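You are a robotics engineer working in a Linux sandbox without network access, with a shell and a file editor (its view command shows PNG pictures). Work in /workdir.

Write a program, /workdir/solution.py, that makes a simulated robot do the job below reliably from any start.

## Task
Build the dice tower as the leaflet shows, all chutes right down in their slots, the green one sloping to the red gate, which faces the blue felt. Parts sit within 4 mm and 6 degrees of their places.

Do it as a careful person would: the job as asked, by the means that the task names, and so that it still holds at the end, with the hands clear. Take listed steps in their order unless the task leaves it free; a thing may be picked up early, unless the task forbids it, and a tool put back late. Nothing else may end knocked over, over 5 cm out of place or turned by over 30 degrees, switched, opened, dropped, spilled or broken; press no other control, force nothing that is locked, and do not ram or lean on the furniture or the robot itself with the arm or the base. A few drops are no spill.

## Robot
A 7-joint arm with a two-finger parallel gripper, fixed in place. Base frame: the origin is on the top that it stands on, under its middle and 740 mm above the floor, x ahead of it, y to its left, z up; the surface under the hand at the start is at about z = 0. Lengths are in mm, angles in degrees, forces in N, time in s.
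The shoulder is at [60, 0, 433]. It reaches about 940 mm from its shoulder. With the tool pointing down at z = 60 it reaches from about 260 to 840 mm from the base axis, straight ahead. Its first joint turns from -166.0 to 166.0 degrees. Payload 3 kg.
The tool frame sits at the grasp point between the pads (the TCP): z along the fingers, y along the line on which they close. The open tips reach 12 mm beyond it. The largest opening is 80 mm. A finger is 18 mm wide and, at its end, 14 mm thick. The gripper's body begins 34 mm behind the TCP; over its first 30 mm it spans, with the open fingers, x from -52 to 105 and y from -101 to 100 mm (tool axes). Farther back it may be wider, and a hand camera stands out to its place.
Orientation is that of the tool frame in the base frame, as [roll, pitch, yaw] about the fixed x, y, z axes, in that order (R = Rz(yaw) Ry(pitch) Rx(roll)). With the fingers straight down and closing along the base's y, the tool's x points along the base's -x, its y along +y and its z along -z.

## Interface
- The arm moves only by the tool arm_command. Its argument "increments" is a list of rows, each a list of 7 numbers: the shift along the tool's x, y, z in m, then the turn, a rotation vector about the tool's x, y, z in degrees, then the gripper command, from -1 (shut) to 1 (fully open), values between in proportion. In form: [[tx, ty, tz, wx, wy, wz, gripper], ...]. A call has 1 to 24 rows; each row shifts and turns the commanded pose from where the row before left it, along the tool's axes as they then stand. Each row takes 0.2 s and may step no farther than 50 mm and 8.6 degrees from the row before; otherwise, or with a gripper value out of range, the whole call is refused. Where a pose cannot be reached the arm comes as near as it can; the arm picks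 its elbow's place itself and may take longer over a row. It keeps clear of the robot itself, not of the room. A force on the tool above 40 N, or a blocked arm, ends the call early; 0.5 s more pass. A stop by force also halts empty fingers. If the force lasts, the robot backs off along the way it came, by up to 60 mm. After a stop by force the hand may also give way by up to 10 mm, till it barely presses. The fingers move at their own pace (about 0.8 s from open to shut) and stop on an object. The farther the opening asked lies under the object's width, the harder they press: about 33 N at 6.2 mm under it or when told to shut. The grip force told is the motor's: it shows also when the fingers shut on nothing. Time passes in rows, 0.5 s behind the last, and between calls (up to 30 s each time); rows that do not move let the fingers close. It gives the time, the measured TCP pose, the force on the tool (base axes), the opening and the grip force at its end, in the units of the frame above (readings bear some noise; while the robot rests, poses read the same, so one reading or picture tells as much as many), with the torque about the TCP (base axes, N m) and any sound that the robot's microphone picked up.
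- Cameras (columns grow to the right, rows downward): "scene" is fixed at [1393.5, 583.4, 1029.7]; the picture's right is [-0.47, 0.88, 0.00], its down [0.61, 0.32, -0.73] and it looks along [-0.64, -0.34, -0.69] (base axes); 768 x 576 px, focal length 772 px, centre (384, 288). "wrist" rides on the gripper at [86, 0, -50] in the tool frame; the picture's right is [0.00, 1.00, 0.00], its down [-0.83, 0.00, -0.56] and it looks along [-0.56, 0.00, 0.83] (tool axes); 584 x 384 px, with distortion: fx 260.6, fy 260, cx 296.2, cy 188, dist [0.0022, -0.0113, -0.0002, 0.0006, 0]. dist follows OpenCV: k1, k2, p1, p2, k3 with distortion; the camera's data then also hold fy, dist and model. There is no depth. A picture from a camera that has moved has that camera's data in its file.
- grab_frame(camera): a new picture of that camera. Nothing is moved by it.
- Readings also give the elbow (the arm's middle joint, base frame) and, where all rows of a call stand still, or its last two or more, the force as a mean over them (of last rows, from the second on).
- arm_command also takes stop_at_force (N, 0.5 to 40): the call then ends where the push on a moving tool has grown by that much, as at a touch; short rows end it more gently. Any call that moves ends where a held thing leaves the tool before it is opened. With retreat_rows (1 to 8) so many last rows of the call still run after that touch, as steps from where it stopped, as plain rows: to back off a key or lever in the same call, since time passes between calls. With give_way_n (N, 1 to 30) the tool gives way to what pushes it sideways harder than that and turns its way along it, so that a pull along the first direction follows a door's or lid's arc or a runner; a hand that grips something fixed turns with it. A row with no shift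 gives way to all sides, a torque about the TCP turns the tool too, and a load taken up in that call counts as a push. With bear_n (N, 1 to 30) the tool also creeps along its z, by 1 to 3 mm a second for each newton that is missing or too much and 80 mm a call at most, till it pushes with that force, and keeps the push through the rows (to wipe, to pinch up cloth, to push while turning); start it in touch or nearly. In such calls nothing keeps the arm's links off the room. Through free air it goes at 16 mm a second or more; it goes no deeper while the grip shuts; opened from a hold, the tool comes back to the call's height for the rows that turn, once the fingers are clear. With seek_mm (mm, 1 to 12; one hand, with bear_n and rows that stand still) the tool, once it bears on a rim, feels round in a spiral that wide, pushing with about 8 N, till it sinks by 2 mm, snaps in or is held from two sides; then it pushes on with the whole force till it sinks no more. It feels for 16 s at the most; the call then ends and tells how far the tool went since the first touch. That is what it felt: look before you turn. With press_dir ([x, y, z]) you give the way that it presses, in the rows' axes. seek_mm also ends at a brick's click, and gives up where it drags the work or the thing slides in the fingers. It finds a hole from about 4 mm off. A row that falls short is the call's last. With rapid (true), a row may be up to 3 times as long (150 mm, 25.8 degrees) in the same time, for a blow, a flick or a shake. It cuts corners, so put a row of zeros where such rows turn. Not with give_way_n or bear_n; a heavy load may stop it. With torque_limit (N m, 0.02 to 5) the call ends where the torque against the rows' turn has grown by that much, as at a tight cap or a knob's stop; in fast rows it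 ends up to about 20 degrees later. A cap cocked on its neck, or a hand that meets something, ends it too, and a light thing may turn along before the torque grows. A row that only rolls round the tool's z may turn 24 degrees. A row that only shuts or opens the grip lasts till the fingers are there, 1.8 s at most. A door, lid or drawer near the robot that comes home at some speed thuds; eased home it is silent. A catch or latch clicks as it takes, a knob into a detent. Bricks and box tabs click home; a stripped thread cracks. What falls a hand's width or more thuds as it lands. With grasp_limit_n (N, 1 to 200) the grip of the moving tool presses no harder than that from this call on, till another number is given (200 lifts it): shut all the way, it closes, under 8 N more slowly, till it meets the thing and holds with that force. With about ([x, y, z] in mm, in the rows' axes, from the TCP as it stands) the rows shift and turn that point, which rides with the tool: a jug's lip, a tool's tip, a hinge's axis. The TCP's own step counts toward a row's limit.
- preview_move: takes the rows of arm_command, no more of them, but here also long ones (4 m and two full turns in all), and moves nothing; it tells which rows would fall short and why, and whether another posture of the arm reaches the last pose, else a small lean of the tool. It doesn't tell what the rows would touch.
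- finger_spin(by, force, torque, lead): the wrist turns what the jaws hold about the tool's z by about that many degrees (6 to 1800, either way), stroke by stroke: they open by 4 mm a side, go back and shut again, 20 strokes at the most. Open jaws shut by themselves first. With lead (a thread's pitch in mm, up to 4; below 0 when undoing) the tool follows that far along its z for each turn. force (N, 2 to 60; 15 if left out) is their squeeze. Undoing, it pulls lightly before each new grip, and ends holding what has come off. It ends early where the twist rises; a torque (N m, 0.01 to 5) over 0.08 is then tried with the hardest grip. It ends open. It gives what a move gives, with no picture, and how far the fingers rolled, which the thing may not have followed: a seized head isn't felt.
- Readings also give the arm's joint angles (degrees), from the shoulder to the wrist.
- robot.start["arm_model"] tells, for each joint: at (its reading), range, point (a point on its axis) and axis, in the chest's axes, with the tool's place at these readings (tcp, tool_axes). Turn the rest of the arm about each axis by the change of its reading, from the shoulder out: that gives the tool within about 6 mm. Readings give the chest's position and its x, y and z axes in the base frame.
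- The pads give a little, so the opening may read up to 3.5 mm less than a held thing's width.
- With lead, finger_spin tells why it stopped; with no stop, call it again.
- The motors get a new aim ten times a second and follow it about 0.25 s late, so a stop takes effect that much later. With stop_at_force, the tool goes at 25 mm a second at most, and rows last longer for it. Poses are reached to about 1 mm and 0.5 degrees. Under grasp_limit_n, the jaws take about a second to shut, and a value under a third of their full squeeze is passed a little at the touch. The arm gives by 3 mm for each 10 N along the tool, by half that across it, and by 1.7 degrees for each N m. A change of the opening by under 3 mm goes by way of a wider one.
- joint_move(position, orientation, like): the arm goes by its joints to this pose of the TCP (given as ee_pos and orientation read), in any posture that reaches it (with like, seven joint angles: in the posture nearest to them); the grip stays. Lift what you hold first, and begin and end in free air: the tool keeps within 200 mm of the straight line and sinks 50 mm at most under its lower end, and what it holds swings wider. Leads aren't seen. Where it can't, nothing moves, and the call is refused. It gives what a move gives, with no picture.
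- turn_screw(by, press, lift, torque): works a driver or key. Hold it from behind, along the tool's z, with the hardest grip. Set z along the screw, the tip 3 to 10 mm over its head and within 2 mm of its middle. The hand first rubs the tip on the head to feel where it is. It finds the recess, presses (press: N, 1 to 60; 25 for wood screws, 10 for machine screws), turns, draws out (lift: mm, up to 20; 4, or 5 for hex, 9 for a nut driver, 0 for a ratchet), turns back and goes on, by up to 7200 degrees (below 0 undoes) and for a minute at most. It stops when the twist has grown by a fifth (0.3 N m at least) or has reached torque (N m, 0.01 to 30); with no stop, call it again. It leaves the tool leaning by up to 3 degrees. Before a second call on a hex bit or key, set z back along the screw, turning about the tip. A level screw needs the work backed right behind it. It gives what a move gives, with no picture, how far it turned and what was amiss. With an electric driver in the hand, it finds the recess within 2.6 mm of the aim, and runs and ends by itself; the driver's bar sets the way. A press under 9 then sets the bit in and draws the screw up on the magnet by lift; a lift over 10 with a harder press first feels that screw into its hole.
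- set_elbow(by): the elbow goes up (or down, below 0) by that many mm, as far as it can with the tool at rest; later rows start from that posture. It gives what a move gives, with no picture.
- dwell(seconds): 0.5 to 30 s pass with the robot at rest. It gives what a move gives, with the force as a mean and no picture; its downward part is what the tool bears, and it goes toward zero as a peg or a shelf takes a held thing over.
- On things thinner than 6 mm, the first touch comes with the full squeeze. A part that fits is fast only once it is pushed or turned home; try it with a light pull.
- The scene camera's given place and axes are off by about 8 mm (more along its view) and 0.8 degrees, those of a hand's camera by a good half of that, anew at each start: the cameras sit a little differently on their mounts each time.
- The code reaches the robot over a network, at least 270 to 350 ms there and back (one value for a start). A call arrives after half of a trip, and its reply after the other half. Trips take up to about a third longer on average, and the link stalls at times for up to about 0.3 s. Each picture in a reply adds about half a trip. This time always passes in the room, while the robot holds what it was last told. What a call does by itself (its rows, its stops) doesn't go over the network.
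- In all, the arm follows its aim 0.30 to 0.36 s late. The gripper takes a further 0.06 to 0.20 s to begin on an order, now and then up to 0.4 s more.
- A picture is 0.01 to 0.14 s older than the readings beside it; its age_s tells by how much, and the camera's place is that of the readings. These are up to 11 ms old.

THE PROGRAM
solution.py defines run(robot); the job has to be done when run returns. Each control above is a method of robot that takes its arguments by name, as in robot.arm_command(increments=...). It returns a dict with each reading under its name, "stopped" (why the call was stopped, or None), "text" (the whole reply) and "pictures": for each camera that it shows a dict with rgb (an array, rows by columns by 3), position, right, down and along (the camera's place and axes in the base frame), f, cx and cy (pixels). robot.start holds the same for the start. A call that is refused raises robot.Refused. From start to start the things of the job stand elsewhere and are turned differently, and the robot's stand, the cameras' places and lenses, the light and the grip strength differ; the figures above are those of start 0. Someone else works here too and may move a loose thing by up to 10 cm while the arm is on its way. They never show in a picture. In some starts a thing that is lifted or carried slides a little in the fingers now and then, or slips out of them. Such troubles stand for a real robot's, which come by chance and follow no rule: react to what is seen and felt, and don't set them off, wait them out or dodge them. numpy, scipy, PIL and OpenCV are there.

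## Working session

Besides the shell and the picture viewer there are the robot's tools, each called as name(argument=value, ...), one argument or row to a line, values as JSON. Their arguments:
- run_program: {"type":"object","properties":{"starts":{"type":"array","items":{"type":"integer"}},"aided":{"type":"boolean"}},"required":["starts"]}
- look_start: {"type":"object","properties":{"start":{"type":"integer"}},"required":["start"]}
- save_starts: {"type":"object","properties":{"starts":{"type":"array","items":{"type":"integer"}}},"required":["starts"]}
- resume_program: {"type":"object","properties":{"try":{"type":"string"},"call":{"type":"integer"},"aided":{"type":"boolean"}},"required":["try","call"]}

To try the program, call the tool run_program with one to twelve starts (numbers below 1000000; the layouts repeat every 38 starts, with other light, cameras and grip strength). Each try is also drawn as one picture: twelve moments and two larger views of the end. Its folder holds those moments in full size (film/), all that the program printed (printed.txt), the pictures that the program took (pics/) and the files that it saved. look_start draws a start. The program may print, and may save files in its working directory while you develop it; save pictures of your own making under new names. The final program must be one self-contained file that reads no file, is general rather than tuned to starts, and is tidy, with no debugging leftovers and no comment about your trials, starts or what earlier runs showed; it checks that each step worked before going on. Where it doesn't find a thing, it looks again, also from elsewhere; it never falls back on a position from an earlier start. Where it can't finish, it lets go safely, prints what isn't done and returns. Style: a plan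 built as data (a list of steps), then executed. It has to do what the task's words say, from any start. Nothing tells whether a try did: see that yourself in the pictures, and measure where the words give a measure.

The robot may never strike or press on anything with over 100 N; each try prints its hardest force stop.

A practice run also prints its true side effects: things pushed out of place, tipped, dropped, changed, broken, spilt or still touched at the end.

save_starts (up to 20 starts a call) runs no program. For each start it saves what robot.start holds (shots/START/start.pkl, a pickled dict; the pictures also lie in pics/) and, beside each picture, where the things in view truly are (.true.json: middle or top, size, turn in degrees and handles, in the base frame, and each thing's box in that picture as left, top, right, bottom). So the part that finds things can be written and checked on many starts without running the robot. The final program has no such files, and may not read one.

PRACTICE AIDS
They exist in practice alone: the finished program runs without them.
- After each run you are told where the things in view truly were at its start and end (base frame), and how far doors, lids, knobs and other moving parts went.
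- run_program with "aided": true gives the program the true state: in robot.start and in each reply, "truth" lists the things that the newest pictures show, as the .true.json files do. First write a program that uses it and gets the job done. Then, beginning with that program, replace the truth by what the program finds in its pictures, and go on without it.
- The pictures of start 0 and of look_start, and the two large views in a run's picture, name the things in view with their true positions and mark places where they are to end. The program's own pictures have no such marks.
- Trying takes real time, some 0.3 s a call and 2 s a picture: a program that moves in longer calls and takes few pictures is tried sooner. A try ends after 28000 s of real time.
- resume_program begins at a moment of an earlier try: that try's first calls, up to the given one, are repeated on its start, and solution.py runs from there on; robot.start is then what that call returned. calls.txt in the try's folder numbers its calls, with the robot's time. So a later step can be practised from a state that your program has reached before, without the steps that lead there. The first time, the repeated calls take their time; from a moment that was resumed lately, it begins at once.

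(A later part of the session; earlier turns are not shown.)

View /workdir/runs/036_start319/film.png

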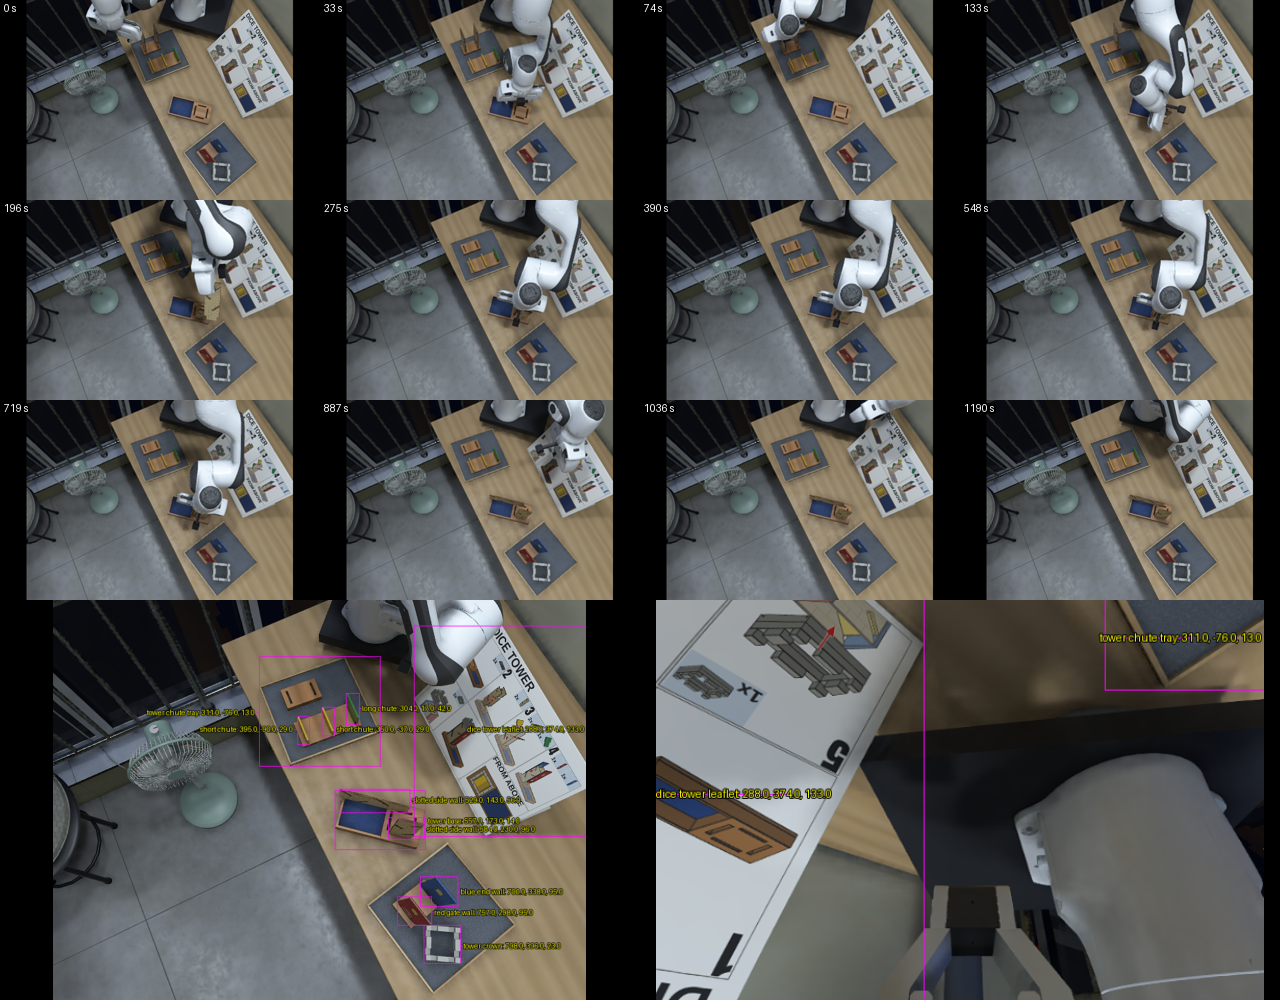

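```bash
cd /workdir; ls runs/036_start319; sed -n 60,150p runs/036_start319/calls.txt | cut -c1-260; cat src/f_*.py
```

```text
calls.txt
film
film.png
pics
printed.txt
solution.py
60 116.8 s arm_command
61 120.6 s arm_command
62 124.6 s arm_command
63 130.5 s arm_command
64 132.7 s arm_command
65 135.9 s arm_command
66 137.9 s arm_command
67 140.5 s arm_command
68 143.5 s arm_command
69 146.1 s arm_command
70 146.5 s grab_frame
71 154.1 s joint_move
72 155.4 s dwell
73 155.8 s grab_frame
74 159.3 s joint_move
75 162.0 s joint_move
76 163.4 s dwell
77 165.6 s arm_command
78 165.9 s grab_frame
79 168.0 s arm_command
80 171.0 s arm_command
81 172.4 s arm_command
82 173.8 s arm_command
83 176.0 s arm_command
84 176.4 s grab_frame
85 178.9 s arm_command
86 181.1 s arm_command
87 181.5 s grab_frame
88 185.6 s joint_move
89 190.9 s arm_command
90 195.3 s arm_command
91 199.6 s arm_command
92 201.0 s arm_command
93 202.4 s dwell
94 206.3 s arm_command
95 210.0 s arm_command
96 214.6 s arm_command
97 218.3 s arm_command
98 219.5 s arm_command
99 220.8 s dwell
100 223.4 s joint_move
101 229.0 s arm_command
102 231.6 s joint_move
103 233.8 s joint_move
104 235.2 s dwell
105 235.5 s grab_frame
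106 239.7 s arm_command
107 240.0 s grab_frame
108 242.7 s arm_command
109 245.3 s arm_command
110 249.1 s arm_command
111 253.3 s arm_command
112 256.4 s arm_command
113 260.2 s arm_command
114 263.8 s arm_command
115 267.4 s arm_command
116 270.7 s arm_command
117 274.9 s arm_command
118 278.6 s arm_command
119 282.3 s arm_command
120 285.8 s arm_command
121 289.9 s arm_command
122 293.5 s arm_command
123 296.9 s arm_command
124 300.9 s arm_command
125 304.4 s arm_command
126 308.6 s arm_command
127 312.7 s arm_command
128 316.6 s arm_command
129 320.0 s arm_command
130 323.8 s arm_command
131 328.0 s arm_command
132 332.7 s arm_command
133 336.7 s arm_command
134 341.1 s arm_command
135 344.6 s arm_command
136 348.5 s arm_command
137 352.1 s arm_command
138 356.1 s arm_command
139 359.8 s arm_command
140 363.9 s arm_command
141 368.0 s arm_command
142 373.0 s arm_command
143 377.5 s arm_command
144 382.0 s arm_command
145 385.8 s arm_command
146 390.3 s arm_command
147 393.7 s arm_command
148 398.2 s arm_command
149 402.1 s arm_command
150 405.8 s arm_command
# --------------------------------------------------------------------------- robot controls


class Trouble(Exception):
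    """A step did not work out."""


class Refusal(Trouble):
    """The robot would not carry out an order."""


class OutOfReach(Trouble):
    """There is no posture for what was asked."""


class Catch(Trouble):
    """A part does not slide into its slot."""


class Hand:
    """The robot's controls in terms of tool poses; keeps the commanded pose and the last readings."""

    def __init__(self, robot):
        self.robot = robot
        self.jaws = 1.0
        self.note(robot.start)
        self.aim = self.pose

    def note(self, reply):
        self.pose = frame(Rotation.from_euler("xyz", reply["orientation"], degrees=True).as_matrix(), reply["ee_pos"])
        self.q = np.array(reply["joint angles"], float)
        self.opening = reply["grip_width"]
        self.stopped = reply.get("stopped")
        if self.stopped:
            self.aim = self.pose
        return self.stopped

    def order(self, control, **arguments):
        try:
            return getattr(self.robot, control)(**arguments)
        except self.robot.Refused as refusal:
            raise Refusal(f"{control} was refused ({refusal})")

    def follow(self, poses, **options):
        for first in range(0, len(poses), 24):
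            batch = [self.aim] + poses[first:first + 24]
            steps = [untwist(inv(a) @ b) for a, b in zip(batch, batch[1:])]
            rows = [[*(step[:3] / 1000).tolist(), *step[3:].tolist(), self.jaws] for step in steps]
            reply = self.order("arm_command", increments=rows, **options)
            self.aim = batch[-1]
            if self.note(reply):
                if "row's line" in self.stopped:
                    self.aim = min(subdivide(batch, 0.2, 1)[::-1], key=lambda pose: gap(pose, self.pose)[0])
                break
        return self.stopped

    def move(self, *path, mm=20.0, degrees=6.0):
        """Follows straight lines through poses in free air, and comes to rest."""
        if self.follow(subdivide([self.aim, *path], mm, degrees) + [path[-1]]):
            raise Trouble(f"the arm was stopped ({self.stopped})")
        if gap(self.pose, self.aim)[0] > 6:
            self.aim = self.pose
            raise Trouble("the arm fell short")

    def feel(self, *path, force, mm=1.2):
        """Follows straight lines slowly till the tool touches something; tells whether it did."""
        stopped = self.follow(subdivide([self.aim, *path], mm, 1.5) + [path[-1]], stop_at_force=force)
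        if stopped and "force" not in stopped:
            raise Trouble(f"the arm was stopped ({stopped})")
        return bool(stopped)

    def wipe(self, offset, force):
        """Shifts the tool sideways while it bears down on what is under it."""
        self.follow(subdivide([self.aim, shift(*offset) @ self.aim], 4, 1), bear_n=force, press_dir=(-self.aim[2, :3]).tolist())
        self.aim = self.pose

    def settle(self, within=0.5):
        """Takes out what the joints' friction leaves of the tool's error."""
        goal = self.aim
        for _ in range(2):
            error = (goal - self.pose)[:3, 3]
            if np.linalg.norm(error) > within:
                self.move(shift(*0.8 * error) @ self.aim)

    def rest(self, seconds=0.5):
        self.note(self.order("dwell", seconds=seconds))

    def set_jaws(self, opening, **options):
        self.jaws = float(np.clip(opening / 40 - 1, -1, 1))
        if self.follow([self.aim] * 4, **options):
            self.follow([self.aim] * 4)

    def shut_gently(self):
        """Lets the fingers meet a thing slowly before they squeeze it."""
        for force in (7, 200):
            self.set_jaws(0, grasp_limit_n=force)

    def hop(self, q):
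        """Goes straight by the joints to a posture; a leg that the robot refuses is gone by rows instead."""
        for leg in short_legs(self.q, q):
            pose = tool_pose(leg)
            angles = Rotation.from_matrix(pose[:3, :3]).as_euler("xyz", degrees=True)
            try:
                reply = self.order("joint_move", position=pose[:3, 3].tolist(), orientation=angles.tolist(),
                                   like=leg.tolist())
            except Refusal:
                trace("NOTE hop by rows")
                self.move(*(tool_pose(self.q + (leg - self.q) * share) for share in np.linspace(0.1, 1, 10)))
                continue
            self.aim = pose
            if self.note(reply):
                raise Trouble(f"the arm was stopped ({self.stopped})")
```

```bash
cd /workdir && cat src/i_*.py
```

```text
# ------------------------------------------------------------------------------ handling parts


class Handler(Room):
    """Takes parts and sets them down."""

    def __init__(self, robot):
        super().__init__(robot)
        self.way_out = []
        self.tried = []         # the grips taken so far, each with the part's name
        self.slots = {}         # the rack slots that plates were taken from
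        self.astray = {}        # the parts that do not stand ready, each with the place where it was last seen

    def leave(self):
        """Backs out of a narrow place the way that the hand came."""
        way, self.way_out = self.way_out, []
        if way:
            self.hand.move(*way, mm=8)

    def unrack(self, part):
        if part.name in self.racked:
            self.racked.remove(part.name)
            self.slots[part.name] = part.pose

    def site(self, fitting):
        return self.tower if fitting.in_tower else np.eye(4)

    def paths(self, fitting, grip, site=None):
        """For each seat, the tool's path from free air to where it lets go."""
        site = self.site(fitting) if site is None else site
        return [[site @ shift(*offset) @ seat @ grip for offset in fitting.approach]
                + [site @ seat @ up(fitting.let_go) @ grip] for seat in fitting.seats]

    def placings(self, part, fitting, grip, width):
        """For each seat that a grip can serve: its index, and the postures before it as usable_postures gives them."""
        if fitting.grips:
            boxes, fingers = self.boxes([part.name, *self.built]), finger_balls(14)
        else:
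            boxes, fingers = self.boxes([part.name]), NO_LOAD
        for index, path in enumerate(self.paths(fitting, grip)):
            if room_at(path, boxes, fingers) < 0:
                continue
            if not fitting.grips:
                path.append(path[-1] @ up(-HOVER))
                if not all(self.is_clear(finger_points(width + 2, leg) + 2.7 * Z, part.name) for leg in zip(path, path[1:])):
                    continue
            yield index, *usable_postures(path, boxes, fingers, step=5.0)

    def bring(self, part, fitting):
        """Carries the held part to the handiest seat's approach; returns that seat's index."""
        hand = self.hand
        options = [(worth(ease) - strain - np.linalg.norm(q - hand.q) / 900, index, q)
                   for index, *ways in self.placings(part, fitting, inv(part.pose), hand.opening)
                   for q, ease, strain in zip(*ways)]
        if not options:
            raise OutOfReach(f"the place for the {part.name} is out of reach")
        _, index, q = max(options, key=lambda option: option[0])
        self.go(q)
        return index

    # ---- taking

    def approaches(self, part, pose, grip):
        """The postures from which a grip can be taken on a part at a pose, as usable_postures gives them."""
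        path, opening = [pose @ grip.hover, pose @ grip.pose], jaws_for(grip)
        boxes, is_astray = self.boxes([part.name]), part.name in self.astray
        fingers = finger_balls(opening)[4 if is_astray else 2:]
        if room_at(path, boxes, fingers) < 0 or not self.is_clear(finger_points(opening + 1, path) + 2.7 * Z, part.name):
            return np.zeros((0, 7)), np.zeros(0), np.zeros(0)
        return usable_postures(path + [up(HOVER) @ path[1]] * is_astray, boxes, fingers)

    def choose_grip(self, part, grips, fitting):
        """The grip, and the posture before it, that suit both picking and placing and keep the carry short; or None."""
        best, choice = -np.inf, None
        for grip in grips:
            cost = grip.cost + 0.2 * sum(name == part.name and sum(gap(pose, grip.pose)) < 14 for name, pose in self.tried)
            if worth(1.0) - cost < best:
                continue
            picks, pick_ease, pick_strain = self.approaches(part, part.pose, grip)
            if not len(picks) or worth(pick_ease.max()) - cost < best:
                continue
            for _, places, place_ease, place_strain in self.placings(part, fitting, grip.pose, grip.width):
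                value = (worth(np.minimum(pick_ease[:, None], place_ease)) - cost - (pick_strain[:, None] + place_strain) / 2
                         - np.linalg.norm(picks[:, None] - places, axis=2) / 900
                         - np.linalg.norm(picks - self.hand.q, axis=1)[:, None] / 4000).max(1, initial=-np.inf)
                if value.max() > best:
                    best, choice = value.max(), (grip, picks[value.argmax()])
                if best > worth(pick_ease.max()) - cost - 0.15:
                    break
        trace("grip", part.name, choice and untwist(choice[0].pose @ DOWN), choice and choice[0].width, best, choice and choice[1])
        return choice

    def take(self, part, grip, q, pictures):
        """Grips a part and lifts it; a last picture on the way refines what the given ones have shown."""
        hand = self.hand
        self.tried.append((part.name, grip.pose))
        self.go(q)
        hand.set_jaws(jaws_for(grip))
        pictures = [*pictures, self.picture()]
        doubt = [0.5] * 6 if part.name in self.astray else (0.7, 0.7, 0.1, 0.2, 0.1, 0.5)
        if not (self.measure(part.name, pictures[-1:], doubt, 0.4) and self.measure(part.name, pictures, doubt, 0.4)):
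            raise Trouble(f"the {part.name} has moved")
        hover, at = part.pose @ grip.hover, part.pose @ grip.pose
        self.way_out = [hover]
        hand.move(between(hover, at, 0.42), mm=10)
        if not hand.feel(at, force=5, mm=1.5 if part.name in self.astray else 3):
            hand.settle()
        elif hand.pose[2, 3] < at[2, 3] + (6 if part.name in self.astray else 3.5):
            trace("touched", (hand.pose - at)[:3, 3])
            hand.move(up(0.5) @ hand.aim)
        else:
            raise Trouble(f"the fingers met something at the {part.name}")
        if grip.width > 20:
            hand.shut_gently()
        else:
            hand.set_jaws(0)
        trace("closed", hand.opening)
        if abs(hand.opening - grip.width) > 2.5 + grip.width / 30:
            hand.set_jaws(jaws_for(grip))
            raise Trouble(f"the fingers missed the {part.name}")
        slip = untwist(inv(self.picture().tool) @ at)
        trace("in hand", slip)
        self.unrack(part)
        part.pose, part.held = twist(slip * [1, 0, 1, 0, 1, 0]) @ inv(grip.pose), True
        self.way_out = [up(HOVER + 10) @ hand.aim]
        if hand.feel(up(22) @ hand.aim, force=15, mm=4):
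            raise Trouble(f"the {part.name} is stuck")
        self.leave()
        self.check_hold(part, self.picture())

    def check_hold(self, part, picture):
        """Makes sure that a part is still held, and measures how it lies in the fingers unless it is seen edge-on."""
        if self.hand.opening < 2:
            raise Trouble(f"the {part.name} has slipped out")
        tool = inv(part.pose)
        if self.hand.opening < 8 or self.measure(part.name, [picture], (1, 1, 1, 0.5, 0.5, 0.5), 0.6, tool[:3, 3]):
            return
        sagged = [shift(*picture.tool[2, :3] * -sag) @ part.pose for sag in range(-12, 22, 4)]
        swung = [ry(angle) @ part.pose for angle in span(40, 10)]
        doubt = np.r_[1.5, 1.5, 1.5, 1 + 2 * np.abs(tool[:3, 1])]
        for poses, doubts in ((sagged, [doubt]), (swung, [2 * doubt, doubt])):
            pose, quality = best_fit([picture], part, poses, [], doubts, tool[:3, 3])
            if quality > 0.53:
                part.pose = pose
                return

    # ---- setting down

    def hand_error(self, part, picture):
        """How far the held part is from where the hand was told to have it."""
        return apply(picture.tool, part.pose[:3, 3]) - apply(self.hand.aim, part.pose[:3, 3])

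    def feel_in(self, part, fitting, place, error):
        """Slides the held part into its place; where it catches, backs off and tries again a little to the side.

        It may hang lower in the fingers than it was taken: a stop well inside the mouth counts as the seat,
        and beside an upright slot a touch on the ledge tells a catch from a seat that is met very early.
        """
        hand = self.hand

        def tool(offset, height):
            return shift(*-error) @ place @ shift(*offset) @ up(height) @ inv(part.pose)

        def height_now():
            return (inv(place) @ hand.pose @ part.pose)[2, 3]

        centre = offset = np.zeros(3)
        has_ledge = part.shape is not CROWN and place[2, 2] > 0.9
        lowest, caught, tries, way = np.inf, np.inf, iter(()), [tool(offset, height_now() - 1.5)]
        while True:
            hand.feel(*way, tool(offset, fitting.let_go or -6), force=fitting.force)
            height = height_now()
            trace("feel", bool(hand.stopped), offset[:2], height, untwist(inv(place) @ hand.pose @ part.pose))
            if height < -4:
                raise Catch(f"there is nothing under the {part.name}")
            if height < min(fitting.mouth, caught) - 3:
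                return
            if has_ledge:
                beside, has_ledge = Y * np.copysign(8, (place - self.tower)[:3, 3] @ place[:3, 1]), False
                hand.move(tool(offset, height + 25), tool(beside, height + 25), mm=6)
                hand.feel(tool(beside, fitting.mouth - 5), force=fitting.force, mm=2)
                sag = height_now() - fitting.mouth
                trace("ledge", sag)
                part.pose = part.pose @ up(-sag)
                if height - sag < fitting.mouth - 3:
                    way = [tool(beside, fitting.mouth + 4), tool(offset, fitting.mouth + 4)]
                    continue
                height -= sag
                way = [tool(beside, height + 4)]
            else:
                way = [tool(offset, height + 4)]
            if height < lowest - 4:
                lowest, centre, tries = height, offset, iter(fitting.play[int(height < fitting.mouth + 12)])
            step = next(tries, None)
            if step is None:
                raise Catch(f"the {part.name} does not go in")
            offset, caught = centre + step, height
            way.append(tool(offset, height + 4))

    def release(self, part, place, way_out):
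        self.hand.set_jaws(self.hand.opening + 10)
        part.pose, part.held = place, False
        self.way_out = [way_out]

    def laid(self, part, spot, yaw, stance, margin):
        """The pose of a part that rests with its middle over a spot, and points just over the ground under and round it."""
        half = np.abs(stance[:3, :3]) @ part.shape.half
        ground = shift(*spot[:2], self.ground(spot)) @ rz(yaw)
        area = apply(ground, grid(*(span(size + margin, int(size / 2) + 8) for size in half[:2]), 2))
        return ground @ up(half[2]) @ stance @ shift(*-part.shape.middle), area

    def free_places(self, part, stances):
        """Poses in which a part would rest on a clear and level spot, the handiest first; each with its stance's index."""
        table, boxes = self.table_frame(), self.boxes([part.name, *TRAYS]) + STAND
        length = apply(inv(table), self.things[TRAYS[1]].pose[:3, 3])[0]
        spots = [apply(self.things[tray].pose, (x, y, 0)) for tray, x, y in RACK_TOPS]
        spots += list(apply(table, grid(np.arange(-90, length + 91, 45), np.arange(-90, 181, 45), 0)))
        for spot in sorted(spots, key=lambda spot: abs(np.hypot(*(spot - SHOULDER)[:2]) - 470)):
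            if any(self.ground(beside) != self.ground(spot) for beside in spot + grid((-15, 15), (-15, 15), 0)):
                continue
            for (index, stance), turn in itertools.product(enumerate(stances), range(0, 360, 45)):
                pose, area = self.laid(part, spot, heading(SHOULDER - spot) + turn, stance, 12)
                if (apply(inv(table), area)[:, 1].min() > -130 and self.is_clear(area, part.name)
                        and box_clearance(np.pad(area, ((0, 0), (0, 1)))[None], boxes)[0] > 0):
                    yield index, pose

    def resting(self, part, stances, next_grips=None):
        """A fitting for free places; given a list of next grips for each stance, those where one is easy to take."""
        seats = (pose for index, pose in self.free_places(part, stances) if next_grips is None
                 or any(self.approaches(part, pose, grip)[1].max(initial=0) > 0.4 for grip in next_grips[index]))
        seats = [up(FINGER_ROOM * (pose[2, 2] < 0.9)) @ pose for pose in itertools.islice(seats, 40)]
        return Fitting(part.name, seats, (), [Z * HOVER, Z * 14], 3)

    def parking(self, part):
        """A fitting for the empty slots that a plate can stand in."""
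        slots = [slot for name, slot in self.slots.items() if RACKS[name][:2] == RACKS.get(part.name, ())[:2]]
        if part.shape is SIDE_WALL:
            slots += [self.tower @ rz(side) @ shift(0, WALL_OFFSET) for side in (0, 90, 180, 270)]
        seats = [slot @ rz(turn) for slot in slots for turn in (0, 180)
                 if all(gap(slot, self.things[name].pose)[0] > 10 for name in self.built)]
        depth = 17.6 if part.name in SIDE_WALLS + END_WALLS else 11.6
        return Fitting(part.name, seats, (), [Z * (depth + 38), Z * (depth + 8)], 4, False, depth, WALL_PLAY)

    def berths(self, part):
        """Fittings for the places where a part may be set down, the best first.

        If it cannot be stood up, it is laid down so that it can be from there; at last it is laid down anyhow.
        """
        fitting, upright = FITTINGS[part.name], [self.parking(part)]
        if part.name not in SIDE_WALLS + END_WALLS:
            upright.append(self.resting(part, [np.eye(4)], [fitting.grips[:8]]))
        elif part.name in self.astray:
            upright.append(fitting._replace(grips=(), let_go=0.0))
        yield from upright
        righting = [[grip for grip in any_grips(part.shape, stance) if grip.pose[2, 2] < -0.45 and any(
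            ease.max(initial=0) > 0.3 for berth in upright for _, _, ease, _ in self.placings(part, berth, grip.pose, grip.width))]
            for stance in lying(part.shape)]
        yield self.resting(part, lying(part.shape), righting)
        yield self.resting(part, stances_of(part.shape))

    def set_down(self, part, berth):
        """Sets the held part down at the handiest seat of a berth."""
        hand = self.hand
        index = self.bring(part, berth)
        self.check_hold(part, self.picture())
        path, place = self.paths(berth, inv(part.pose))[index], self.site(berth) @ berth.seats[index]
        trace("put down", berth.in_tower, berth.mouth, place[:3, 3], place[2, :3])
        self.way_out = path[-3::-1]
        if hand.feel(*path[:-1], force=5, mm=2.5):
            hand.move(up(4) @ hand.aim)
        if berth.mouth:
            self.feel_in(part, berth, place, self.hand_error(part, self.picture()))
        elif not hand.feel(up(-10 - FINGER_ROOM) @ path[-1], force=berth.force, mm=0.8):
            raise Trouble(f"there is nothing under the {part.name}")
        if place[2, 2] < 0.9:
            place = hand.pose @ part.pose
        self.release(part, place, hand.aim @ up(-HOVER))
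        self.astray[part.name] = apply(place, part.shape.middle)
        if place[2, 2] > 0.9:
            del self.astray[part.name]
        if berth.in_tower:
            self.built.append(part.name)

    def put_down(self, part, berths):
        """Sets the held part down at the first of some berths where that works."""
        for berth in berths:
            with contextlib.suppress(OutOfReach, Catch):
                self.set_down(part, berth)
            self.leave()
            if not part.held:
                return
        raise OutOfReach(f"there is nowhere to put the {part.name}")

    # ---- getting back a part that is astray

    def drags(self, part, stance):
        """The poses to which a part could slide, sinking into a stance where there is room; each with how handy it is."""
        yaw, boxes = heading((part.pose @ inv(stance))[:3, 0]), self.boxes([part.name]) + [COLUMN]
        for turn in range(0, 360, 15):
            pose = part.pose
            for length in range(10, 161, 10):
                pose = shift(*10 * rz(turn)[:3, 0]) @ pose
                if not self.is_clear(apply(pose, part.shape.points) + 2.7 * Z, part.name):
                    break
                spot = apply(pose, part.shape.middle)
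                flat, area = self.laid(part, spot, yaw, stance, 22)
                if self.is_clear(apply(flat, part.shape.points) + 2 * Z, part.name):
                    pose = flat
                headroom = box_clearance(np.r_[spot[:2], 170, 0][None, None], boxes)[0]
                yield (0.3 * ramp(headroom, 0, 140) - 2 * self.solid(area, [part.name]).mean() - self.carrying_risk(spot) / 10
                       - 0.5 * ramp(abs(np.hypot(*(spot - SHOULDER)[:2]) - 470), 80, 400) - abs(length - 40) / 1200), pose

    def choose_drag(self, part):
        """Where to draw a part to, with the tool's path for that and its first posture. Spots that offer a grip come first."""
        stance = max(stances_of(part.shape), key=lambda stance: stance[2, :3] @ part.pose[2, :3])
        grips, points = any_grips(part.shape, stance)[::3], apply(part.pose, part.shape.points)
        goals = [pose for _, pose in sorted(self.drags(part, stance), key=lambda option: -option[0])[:80:2]]
        goals.sort(key=lambda pose: not any(self.approaches(part, pose, grip)[1].max(initial=0) > 0.3 for grip in grips))
        middle = apply(part.pose, part.shape.middle)
        rise = up(points[:, 2].max() - middle[2] + 30)
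        boxes, fingers, options = self.boxes([part.name]), finger_balls(0)[4:], []
        for goal, share, tilt in itertools.product(goals[:8], (0, 0.6), (0, 20, 38, 52)):
            way = apply(goal, part.shape.middle) - middle
            touch = middle + share * (points[(points @ way).argmax()] - middle)
            turns = [rz(yaw) @ ry(side * tilt) @ DOWN for yaw in range(0, 360, 20) for side in (1, -1)[:1 + bool(tilt)]]
            starts = [shift(*touch) @ turn @ shift(*-fingertip(turn)) for turn in turns]
            paths = [[rise @ start, start, shift(*way) @ start] for start in starts]
            _, index, q = best_posture(paths, boxes, self.hand.q, fingers, 8.0)
            if q is not None:
                options.append((rate(q[None], paths[index], boxes, fingers)[0], goal, paths[index], q))
                trace("drag", middle, way, tilt, share, options[-1][0])
                if options[-1][0] > 0.5:
                    break
        if not options:
            raise OutOfReach(f"there is no grip on the {part.name} as it lies")
        return max(options, key=lambda option: option[0])[1:]

    def drag(self, part):
        """Draws a part that cannot be gripped to a handier spot, with the shut fingertips pressing on it."""
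        hand = self.hand
        goal, (over, start, end), q = self.choose_drag(part)
        hand.set_jaws(0)
        self.go(q)
        self.way_out = [over]
        if hand.feel(up(-20) @ start, force=3, mm=2):
            hand.wipe((end - start)[:3, 3] * [1, 1, 0], force=5)
            part.pose, self.way_out = goal, [over @ inv(start) @ hand.aim]
        self.leave()

    def rescue(self, part):
        """Finds a part that is astray and handles it once, so that it stands ready or is a step nearer to that."""
        berths, fitting = self.berths(part), FITTINGS[part.name]
        if not part.held:
            pictures = self.seek(part, self.astray[part.name])
            if part.pose[2, 2] > np.cos(np.radians(2.5)) and self.choose_grip(part, fitting.grips, fitting):
                del self.astray[part.name]
                return
            grips = [grip for grip in any_grips(part.shape, part.pose) if len(self.approaches(part, part.pose, grip)[0])]
            for berth in berths if grips else ():
                choice = self.choose_grip(part, grips, berth)
                if choice:
                    break
            else:
                self.drag(part)
                return
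            berths = itertools.chain([berth], berths)
            self.take(part, *choice, pictures)
        self.put_down(part, berths)
```

```bash
cd /workdir && ls runs/036_start319/pics | head -80 | tr '\n' ' '; ls runs/036_start319/film; grep -n grab_frame runs/036_start319/calls.txt | head -40 | tr '\n' ';'; cat strip.py; cat src/g_*.py | sed -n 1,200p
```

```text
000_scene.json 000_scene.png 000_wrist.json 000_wrist.png 005_scene.json 005_scene.png 009_wrist.json 009_wrist.png 012_wrist.json 012_wrist.png 016_wrist.json 016_wrist.png 021_wrist.json 021_wrist.png 026_wrist.json 026_wrist.png 030_wrist.json 030_wrist.png 034_wrist.json 034_wrist.png 039_wrist.json 039_wrist.png 043_wrist.json 043_wrist.png 049_wrist.json 049_wrist.png 056_wrist.json 056_wrist.png 060_wrist.json 060_wrist.png 066_wrist.json 066_wrist.png 071_wrist.json 071_wrist.png 090_wrist.json 090_wrist.png 094_wrist.json 094_wrist.png 100_wrist.json 100_wrist.png 107_wrist.json 107_wrist.png 110_wrist.json 110_wrist.png 141_wrist.json 141_wrist.png 143_wrist.json 143_wrist.png 291_wrist.json 291_wrist.png 295_wrist.json 295_wrist.png 306_wrist.json 306_wrist.png 310_wrist.json 310_wrist.png 313_wrist.json 313_wrist.png 316_wrist.json 316_wrist.png 319_wrist.json 319_wrist.png 322_wrist.json 322_wrist.png 325_wrist.json 325_wrist.png 328_wrist.json 328_wrist.png 334_wrist.json 334_wrist.png 337_wrist.json 337_wrist.png 341_wrist.json 341_wrist.png 346_wrist.json 346_wrist.png 349_wrist.json 349_wrist.png 352_wrist.json 352_wrist.png 00_0s.png
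01_33s.png
02_74s.png
03_133s.png
04_196s.png
05_275s.png
06_390s.png
07_548s.png
08_719s.png
09_887s.png
10_1036s.png
11_1190s.png
4:4 6.5 s grab_frame;7:7 12.4 s grab_frame;10:10 16.8 s grab_frame;13:13 22.2 s grab_frame;17:17 29.4 s grab_frame;21:21 35.0 s grab_frame;24:24 42.3 s grab_frame;27:27 46.8 s grab_frame;31:31 55.8 s grab_frame;34:34 61.9 s grab_frame;39:39 72.4 s grab_frame;44:44 81.3 s grab_frame;47:47 86.5 s grab_frame;52:52 94.9 s grab_frame;56:56 102.2 s grab_frame;70:70 146.5 s grab_frame;73:73 155.8 s grab_frame;78:78 165.9 s grab_frame;84:84 176.4 s grab_frame;87:87 181.5 s grab_frame;105:105 235.5 s grab_frame;107:107 240.0 s grab_frame;234:234 764.6 s grab_frame;238:238 771.8 s grab_frame;249:249 796.7 s grab_frame;252:252 801.6 s grab_frame;255:255 807.9 s grab_frame;258:258 813.1 s grab_frame;261:261 818.5 s grab_frame;264:264 824.2 s grab_frame;267:267 827.8 s grab_frame;270:270 833.2 s grab_frame;275:275 843.8 s grab_frame;278:278 849.6 s grab_frame;282:282 861.0 s grab_frame;287:287 872.0 s grab_frame;290:290 876.6 s grab_frame;293:293 882.3 s grab_frame;296:296 886.6 s grab_frame;299:299 895.1 s grab_frame;"""strip.py out cols run:index ... : tiles of the raw wrist pictures"""
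import sys,glob,cv2,numpy as np
ims=[]
for a in sys.argv[3:]:
    r,ii=a.split(':'); fs=sorted(glob.glob(f'/workdir/runs/{r}*/pics/*_wrist.png'))
    for i in ii.split(','):
        f=[x for x in fs if x.split('/')[-1].startswith(i[1:])][0] if i[0]=='n' else fs[int(i)]
        im=(255*(cv2.imread(f)/255.)**.7).astype(np.uint8)[::-1,::-1].copy(); cv2.putText(im,r[-3:]+' '+f.split('/')[-1][:3],(5,22),0,.7,(0,255,255),2); ims.append(im)
c=int(sys.argv[2]); ims+=[np.zeros_like(ims[0])]*(-len(ims)%c)
cv2.imwrite('/workdir/v/'+sys.argv[1]+'.jpg',np.vstack([np.hstack(ims[i:i+c]) for i in range(0,len(ims),c)]))
# ------------------------------------------------------------------- knowing the work place

SHAPES = {"base": BASE, "leaflet": LEAFLET, "chute tray": CHUTE_TRAY, "wall tray": WALL_TRAY, "crown": CROWN,
          "first side wall": SIDE_WALL, "second side wall": SIDE_WALL, "green chute": LONG_CHUTE,
          "first yellow chute": SHORT_CHUTE, "second yellow chute": SHORT_CHUTE,
          "red wall": RED_WALL, "blue wall": BLUE_WALL}
# The tray that a plate comes on, and its slot in that tray's rack.
RACKS = {"first side wall": ("chute tray", -55, -65), "second side wall": ("chute tray", -55, 5),
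         "green chute": ("chute tray", 55, 75), "first yellow chute": ("chute tray", 55, 5),
         "second yellow chute": ("chute tray", 55, -65),
         "red wall": ("wall tray", -55, -65), "blue wall": ("wall tray", -55, 5)}
TRAYS = ("chute tray", "wall tray")
RACK_TOPS = (("chute tray", -55, -30), ("chute tray", 55, 40), ("chute tray", 55, -30), ("wall tray", -55, -30))
PAINT = {SIDE_WALL: "sand", LONG_CHUTE: "green", SHORT_CHUTE: "yellow", RED_WALL: "red", BLUE_WALL: "blue", CROWN: "stone"}
FLOOR = grid(span(2000, 81), -205 * 1.2 ** np.arange(14), 0)       # past the table's front edge, in the table's frame
DOWN = ry(180)
RAISED = (-15, 0, 115, 0, 105, 0)          # joints 2 to 7 with the hand high and the elbow over the shoulder
# Sets of views, each a choice of turns from the outward direction, of elevations and of distances.
WIDE_VIEWS = [((0, 25, -25), (75, 62, 50, 40), (400, 470, 340)), ((90, -90, 60, -60, 120, -120), (60, 50, 40), (400, 470, 340))]
CLOSE_VIEWS = [((0, 25, -25), (85, 72, 55, 40), (200, 250, 310)), ((80, 110, 50), (55, 65, 42), (200, 250, 310)),
               ((-80, -110, -50), (55, 65, 42), (200, 250, 310))]


def up(mm):
    return shift(0, 0, mm)


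def viewpoint(target, azimuth, elevation, distance):
    """The tool pose from which the wrist camera looks at a point."""
    return shift(*target) @ rz(azimuth) @ ry(90 + elevation) @ rz(90) @ up(-distance) @ inv(MOUNT)


def outward(point, *turns):
    """Compass directions, counted from the one that leads from the shoulder to a point."""
    return [heading(point - SHOULDER) + turn for turn in turns]


def lying(shape):
    """The ways in which a part can lie on the table, with its top toward x."""
    return [ry(90) @ rz(turn) for turn in ((90, -90, 0, 180) if shape is CROWN else (90, -90))]


def stances_of(shape):
    """All the ways in which a part is likely to come to rest."""
    return lying(shape) + [np.eye(4), DOWN] * (shape is CROWN)


def covering_balls(shape, pose):
    radius = max(10.0, shape.half.min())
    axes = [middle + span(max(half - radius / 2, 0), int(np.ceil(half / radius)))
            if half > radius else middle for middle, half in zip(shape.middle, shape.half)]
    centres = apply(pose, grid(*axes))
    return np.c_[centres, np.full(len(centres), radius)]


class Room:
    """Keeps track of where the things are, looks at them, and moves the arm between them."""

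    def __init__(self, robot):
        self.hand = Hand(robot)
        self.things = {name: Thing(name, shape) for name, shape in SHAPES.items()}
        self.correction = {"wrist": np.eye(4), "scene": np.eye(4)}
        self.white = {}
        self.margin = 25.0
        self.limits = []
        self.racked = set(RACKS)
        self.built = []

    # ---- what is where

    @property
    def tower(self):
        return self.things["base"].pose @ TOWER

    def known(self, without=()):
        return [thing for thing in self.things.values() if thing.pose is not None and thing.name not in without]

    def table_frame(self):
        """From the kit's row on the table: x leads from tray to tray, y toward the leaflet (a mirrored frame will do)."""
        first, second, leaflet = (self.things[name].pose[:3, 3] for name in (*TRAYS, "leaflet"))
        along = unit(second - first)
        back = unit(leaflet - first - along * ((leaflet - first) @ along))
        return frame(np.array([along, back, Z]).T, first)

    def fence(self):
        """Boxes behind the leaflet and past both trays: the arm stays over the table, for walls may stand there."""
        table = self.table_frame()
        leaflet, tray = (apply(inv(table), self.things[name].pose[:3, 3]) for name in ("leaflet", TRAYS[1]))
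        return [(table @ shift(x, y), np.full(3, 2000.0))
                for x, y in ((0, leaflet[1] + 2230), (-2400, 0), (tray[0] + 2400, 0))]

    def boxes(self, without=()):
        out = list(self.limits)
        for thing in self.known(without):
            if thing.shape is LEAFLET:
                out.append((thing.pose @ BOARD @ shift(0, 60, 153), np.array([210, 60, 154]) + self.margin + 3))
            elif thing.name in TRAYS:
                out.append((thing.pose @ up(6), np.array([125, 130, 7]) + self.margin))
                out.append((thing.pose @ shift(-55, -30, 13), np.array([35, 50, 13]) + self.margin))
            elif not thing.held:
                out.append(thing.box(self.margin))
        return out

    def in_hand(self):
        return next((thing for thing in self.known() if thing.held), None)

    def load(self):
        part = self.in_hand()
        return np.r_[finger_balls(self.hand.opening), covering_balls(part.shape, part.pose) if part else NO_LOAD]

    def set_pose(self, name, pose):
        """Notes a thing's new place, and that of all that stands in it."""
        thing = self.things[name]
        for part, (tray, x, y) in RACKS.items():
            if tray == name and part in self.racked:
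                self.things[part].pose = pose @ shift(x, y, TRAY_FLOOR)
        if name == "base":
            for part in self.built:
                self.things[part].pose = pose @ inv(thing.pose) @ self.things[part].pose
        thing.pose = pose

    def solid(self, points, without):
        """Which of some points lie in the table or in a thing on it."""
        return np.any([points[:, 2] <= 0] + [thing.shape.contains(apply(inv(thing.pose), points))
                                             for thing in self.known(without)], 0)

    def is_clear(self, points, without):
        return not self.solid(points, [without]).any()

    def ground(self, point):
        """The height of the table under a point, or of the tray, rack or base that stands there."""
        heights = np.array([TRAY_FLOOR, 13.3, 20, 26, 27.5])
        return heights[self.solid(point * [1, 1, 0] + np.outer(heights - 0.2, Z), [*RACKS, "crown"])].max(initial=0)

    # ---- moving and looking

    def carrying_risk(self, points):
        """Grows where it is unwise to carry things: toward the table's front edge, and high up."""
        return 7 * ramp(-apply(inv(self.table_frame()), points)[..., 1], -20, 150) ** 2 + 8 * ramp(points[..., 2], 280, 600)

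    def go(self, q):
        for margin in (30.0, 15.0, 4.0):
            way = route(self.hand.q, q, self.boxes(), self.load(), margin, self.in_hand() and self.carrying_risk)
            if way:
                for posture in way:
                    self.hand.hop(posture)
                self.hand.rest()
                return
        raise OutOfReach("no free way for the arm")

    def picture(self, camera="wrist", data=None):
        data = data or self.hand.order("grab_frame", camera=camera)["pictures"][camera]
        return Picture(data, self.correction[camera], self.hand.q, self.hand.opening, camera == "wrist",
                       self.white.get(camera))

    def look(self, target, azimuths, elevations, distances, thing=None):
        """Takes a wrist picture of a point from the handiest of the given views; earlier ones are preferred."""
        boxes, load, best, posture = self.boxes(), self.load(), -np.inf, None
        views = [(0.01 * i + 0.06 * j + 0.12 * k, viewpoint(target, azimuth, elevation, distance))
                 for (i, azimuth), (j, elevation), (k, distance)
                 in itertools.product(enumerate(azimuths), enumerate(elevations), enumerate(distances))]
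        for cost, pose in sorted(views, key=lambda view: view[0]):
            if worth(1.0) - cost < best:
                break
            cost += max(0, 1 - room_at([pose], boxes, load) / 22)
            value, _, q = best_posture([[pose]], boxes, self.hand.q, load, step=7.0)
            if thing is not None and value - cost > best:
                cost += 1.5 * self.hidden_share(thing, (pose @ MOUNT)[:3, 3])
            if value - cost > best:
                best, posture = value - cost, q
        if posture is None:
            raise OutOfReach("no place to look from")
        self.go(posture)
        return self.picture()

    def hidden_share(self, thing, eye):
        points = apply(thing.pose, thing.shape.points[::7])
        hidden = np.zeros(len(points), bool)
        for other in self.known([thing.name]):
            if not other.held:
                hidden |= other.shape.hides(apply(inv(other.pose), eye), apply(inv(other.pose), points))
        return hidden.mean()

    def measure(self, name, pictures, doubt, enough, pivot=(0, 0, 0)):
        """Refines a thing's place by its edges, if they are found well enough; tells whether they were."""
        thing = self.things[name]
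        found = Thing(name, thing.shape, thing.pose, thing.held)
        result = fit(pictures, found, self.known([name]), doubt, pivot)
        if result.quality >= enough:
            self.set_pose(name, found.pose)
        return result.quality >= enough

    def confirm_base(self, picture):
        """Tells whether a picture shows the base near its place; a small change counts only in part."""
        before = self.things["base"].pose
        if not self.measure("base", [picture], (1.5, 1.5, 0, 0, 0, 0.7), 0.45, TOWER[:3, 3]):
            return False
        distance, angle = gap(before @ TOWER, self.tower)
        if distance < 2.3 and angle < 1.5:
            self.set_pose("base", before)
```

```bash
cd /workdir && python3 strip.py a 2 036_start319:n107,n110,n141,n143,n291,n295; cat runs/036_start319/pics/110_wrist.json; echo; cat runs/036_start319/pics/141_wrist.json; cat src/c_*.py
```

```text
{"position": [191.3, -167.8, 249.1], "right": [-0.6249, 0.7808, 0.0003], "down": [0.5605, 0.4482, 0.6963], "along": [0.5435, 0.4353, -0.7177], "f": 260.6, "cx": 296.2, "cy": 188.0, "fy": 260.0, "dist": [0.0022, -0.0113, -0.0002, 0.0006, 0], "model": "radial", "age_s": 0.04}
{"position": [648.9, 201.4, 249.1], "right": [0.0546, -0.9985, 0.0005], "down": [-0.7156, -0.0388, 0.6974], "along": [-0.6964, -0.0385, -0.7167], "f": 260.6, "cx": 296.2, "cy": 188.0, "fy": 260.0, "dist": [0.0022, -0.0113, -0.0002, 0.0006, 0], "model": "radial", "age_s": 0.029}# ------------------------------------------------------------------------- motion planning

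TABLE = (shift(0, 0, -500), np.array([3000.0, 3000, 500]))
STAND = [(shift(-30, 50, 50), np.array([175.0, 175, 50])), (shift(-160, 175, 800), np.array([45.0, 45, 800]))]
COLUMN = (shift(45, 0, 250), np.array([85.0, 75, 250]))
NO_LOAD = np.zeros((0, 4))


def finger_balls(opening):
    """Balls that cover the fingers; the first two are their tips."""
    return np.array([[0, side * (opening / 2 + out), z, radius]
                     for out, z, radius in ((7, 2, 10), (14, -14, 11), (18, -28, 11)) for side in (-1, 1)], float)


def hand_clearance(tool, boxes, load):
    """Least room between the surroundings and the hand with its load, for tool rotations and positions."""
    return box_clearance(place_balls(tool, np.r_[BALLS.tool, load]), boxes + [TABLE, COLUMN] + STAND)


def arm_clearance(links, boxes, load):
    """Least room between the arm's links and the surroundings, each other, the hand and its load."""
    shoulder, upper, elbow, fore, wrist = map(place_balls, links[:-1], BALLS)
    arm = np.hstack([upper, elbow, fore])
    return np.min([box_clearance(arm, boxes + [TABLE] + STAND), box_clearance(wrist, boxes + [TABLE, COLUMN] + STAND),
                   ball_clearance(place_balls(links.tool, np.r_[BALLS.tool, load]), arm[:, :-2]) + 15,
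                   ball_clearance(fore, shoulder), links.elbow[1][:, 2] - 330], 0)


def clearance(q, boxes, load):
    links = chain(q)
    return np.minimum(arm_clearance(links, boxes, load), hand_clearance(links.tool, boxes, load))


def room_at(poses, boxes, load):
    poses = np.array(poses)
    return hand_clearance((poses[:, :3, :3], poses[:, :3, 3]), boxes, load).min()


def subdivide(path, mm, degrees):
    """The poses along a path at steps no larger than those given, without the first."""
    out = []
    for a, b in zip(path, path[1:]):
        distance, angle = gap(a, b)
        count = max(1, int(np.ceil(max(distance / mm, angle / degrees))))
        out += [between(a, b, (i + 1) / count) for i in range(count)]
    return out


def rate(q, path, boxes, load):
    """How comfortably postures (n, 7) at a path's start get along it: 1 is easy, below 0 is not at all."""
    poses = [path[0]] + subdivide(path, 35, 10)
    ease = np.full(len(q), min(1.0, room_at(poses, boxes, load) / 6))
    for pose in poses:
        live = ease > 0
        if not live.any():
            break
        q = q.copy()
        moved, arrived = track(q[live], pose)
        arrived &= np.abs(moved - q[live]).max(1) < 30
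        q[live] = moved
        here = np.minimum((joint_room(moved) - 1) / 18, (arm_clearance(chain(moved), boxes, load) - 10) / 20)
        ease[live] = np.minimum(ease[live], np.where(arrived, here, -1))
    return ease


def worth(ease):
    """Ease counts for much where it is scarce, and for little where there is enough."""
    return np.minimum(ease, 0.5) + 0.15 * ease


def usable_postures(path, boxes, load, step=4.0):
    """The postures in which a path can be begun, with the ease of each and a cost for how twisted it is."""
    q = postures(path[0], step)
    q = q[np.abs(q[:, 4]) < 125]
    ease = rate(q, path, boxes, load)
    q, ease = q[ease > 0], ease[ease > 0]
    return q, ease, (q[:, 2] ** 2 + q[:, 4] ** 2) / 300 ** 2


def best_posture(paths, boxes, near, load, step=4.0):
    """Of some paths, the handiest one from a given posture: its worth, its index and the posture to begin it in."""
    options = [(-np.inf, None, None)]
    for index, path in enumerate(paths):
        q, ease, strain = usable_postures(path, boxes, load, step)
        options += zip(worth(ease) - strain - np.linalg.norm(q - near, axis=1) / 900, itertools.repeat(index), q)
    return max(options, key=lambda option: option[0])


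def stopovers(start, goal, count):
    """Postures that may serve on the way between two others: above either, and scattered in between."""
    rng = np.random.default_rng(count)
    ends = []
    for q in (start, goal):
        pose = tool_pose(q)
        inward = unit((SHOULDER - pose[:3, 3]) * [1, 1, 0]) * np.clip((np.hypot(*pose[:2, 3]) - 500) / 300, -0.5, 1)
        lifted = np.array([[q, q]])
        for height in (40, 90, 150, 220):
            moved, arrived = track(lifted[-1], frame(np.eye(3), height * np.array([Z, Z + inward])) @ pose)
            lifted = np.r_[lifted, [np.where(arrived[:, None], moved, lifted[-1])]]
        ends.append(lifted[1:].reshape(-1, 7))
    a, b = (rng.choice(end, count) for end in ends)
    share = rng.uniform(0, 1, (count, 1))
    blend = a + (b - a) * share
    scattered = blend + rng.normal(0, 1, (count, 7)) * np.linspace(0, count / 4, count)[:, None]
    on_line = chain(a).tool[1] * (1 - share) + chain(b).tool[1] * share
    near_line, _ = track(blend, frame(chain(blend).tool[0], on_line + rng.normal(0, (70, 70, 30), (count, 3))))
    return np.concatenate([*ends, scattered, near_line])


def route(start, goal, boxes, load, margin, risk=None):
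    """Postures that lead from one posture to another by straight joint paths, or None.

    The tool's way is kept short; it counts for more where a function of its position gives a risk.
    """
    for count in (0, 60, 140)[bool(risk):]:
        nodes = stopovers(start, goal, count) if count else np.zeros((0, 7))
        nodes = np.r_[[start, goal], nodes[joint_room(nodes) > 3]]
        room = clearance(nodes, boxes, load)
        keep = (room > np.minimum(margin, room[:2].min() + 5)) | (np.arange(len(nodes)) < 2)
        nodes, allowed = nodes[keep], np.minimum(margin, room[keep] - 3)
        at = chain(nodes).tool[1]
        midway = chain(((nodes[:, None] + nodes) / 2).reshape(-1, 7)).tool[1].reshape(len(nodes), -1, 3)
        length = np.linalg.norm(midway - at, axis=2) * (1 + (risk(midway) + risk(at)) / 2 if risk else 1)
        cost = 0.5 + np.linalg.norm(nodes[:, None] - nodes, axis=2) / 150 + (length + length.T) / 200
        share, growth, checked = np.linspace(0, 1, 40), np.linspace(0, margin / 0.3, 40), set()
        for _ in range(400):
            total, before = dijkstra(cost, indices=1, return_predecessors=True)
            if np.isinf(total[0]):
                break
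            way = [0]
            while way[-1] != 1:
                way.append(before[way[-1]])
            for i, j in set(zip(way, way[1:])) - checked:
                need = np.minimum(margin, np.minimum(allowed[i] + growth, allowed[j] + growth[::-1]))
                if (clearance(nodes[i] + (nodes[j] - nodes[i]) * share[:, None], boxes, load) < need).any():
                    cost[i, j] = cost[j, i] = np.inf
                    break
                checked.add((i, j))
            else:
                return list(nodes[way[1:]])
    return None


def short_legs(start, goal):
    """Splits a straight joint path till the tool stays close to a straight line on each piece."""
    share = np.linspace(0, 1, 15)[:, None]
    at = chain(start + (goal - start) * share).tool[1]
    bow = np.linalg.norm(at - at[0] - (at[-1] - at[0]) * share, axis=1).max()
    if bow < 130 and at[:, 2].min() > min(at[0, 2], at[-1, 2]) - 25:
        return [goal]
    middle = (start + goal) / 2
    return short_legs(start, middle) + short_legs(middle, goal)
```

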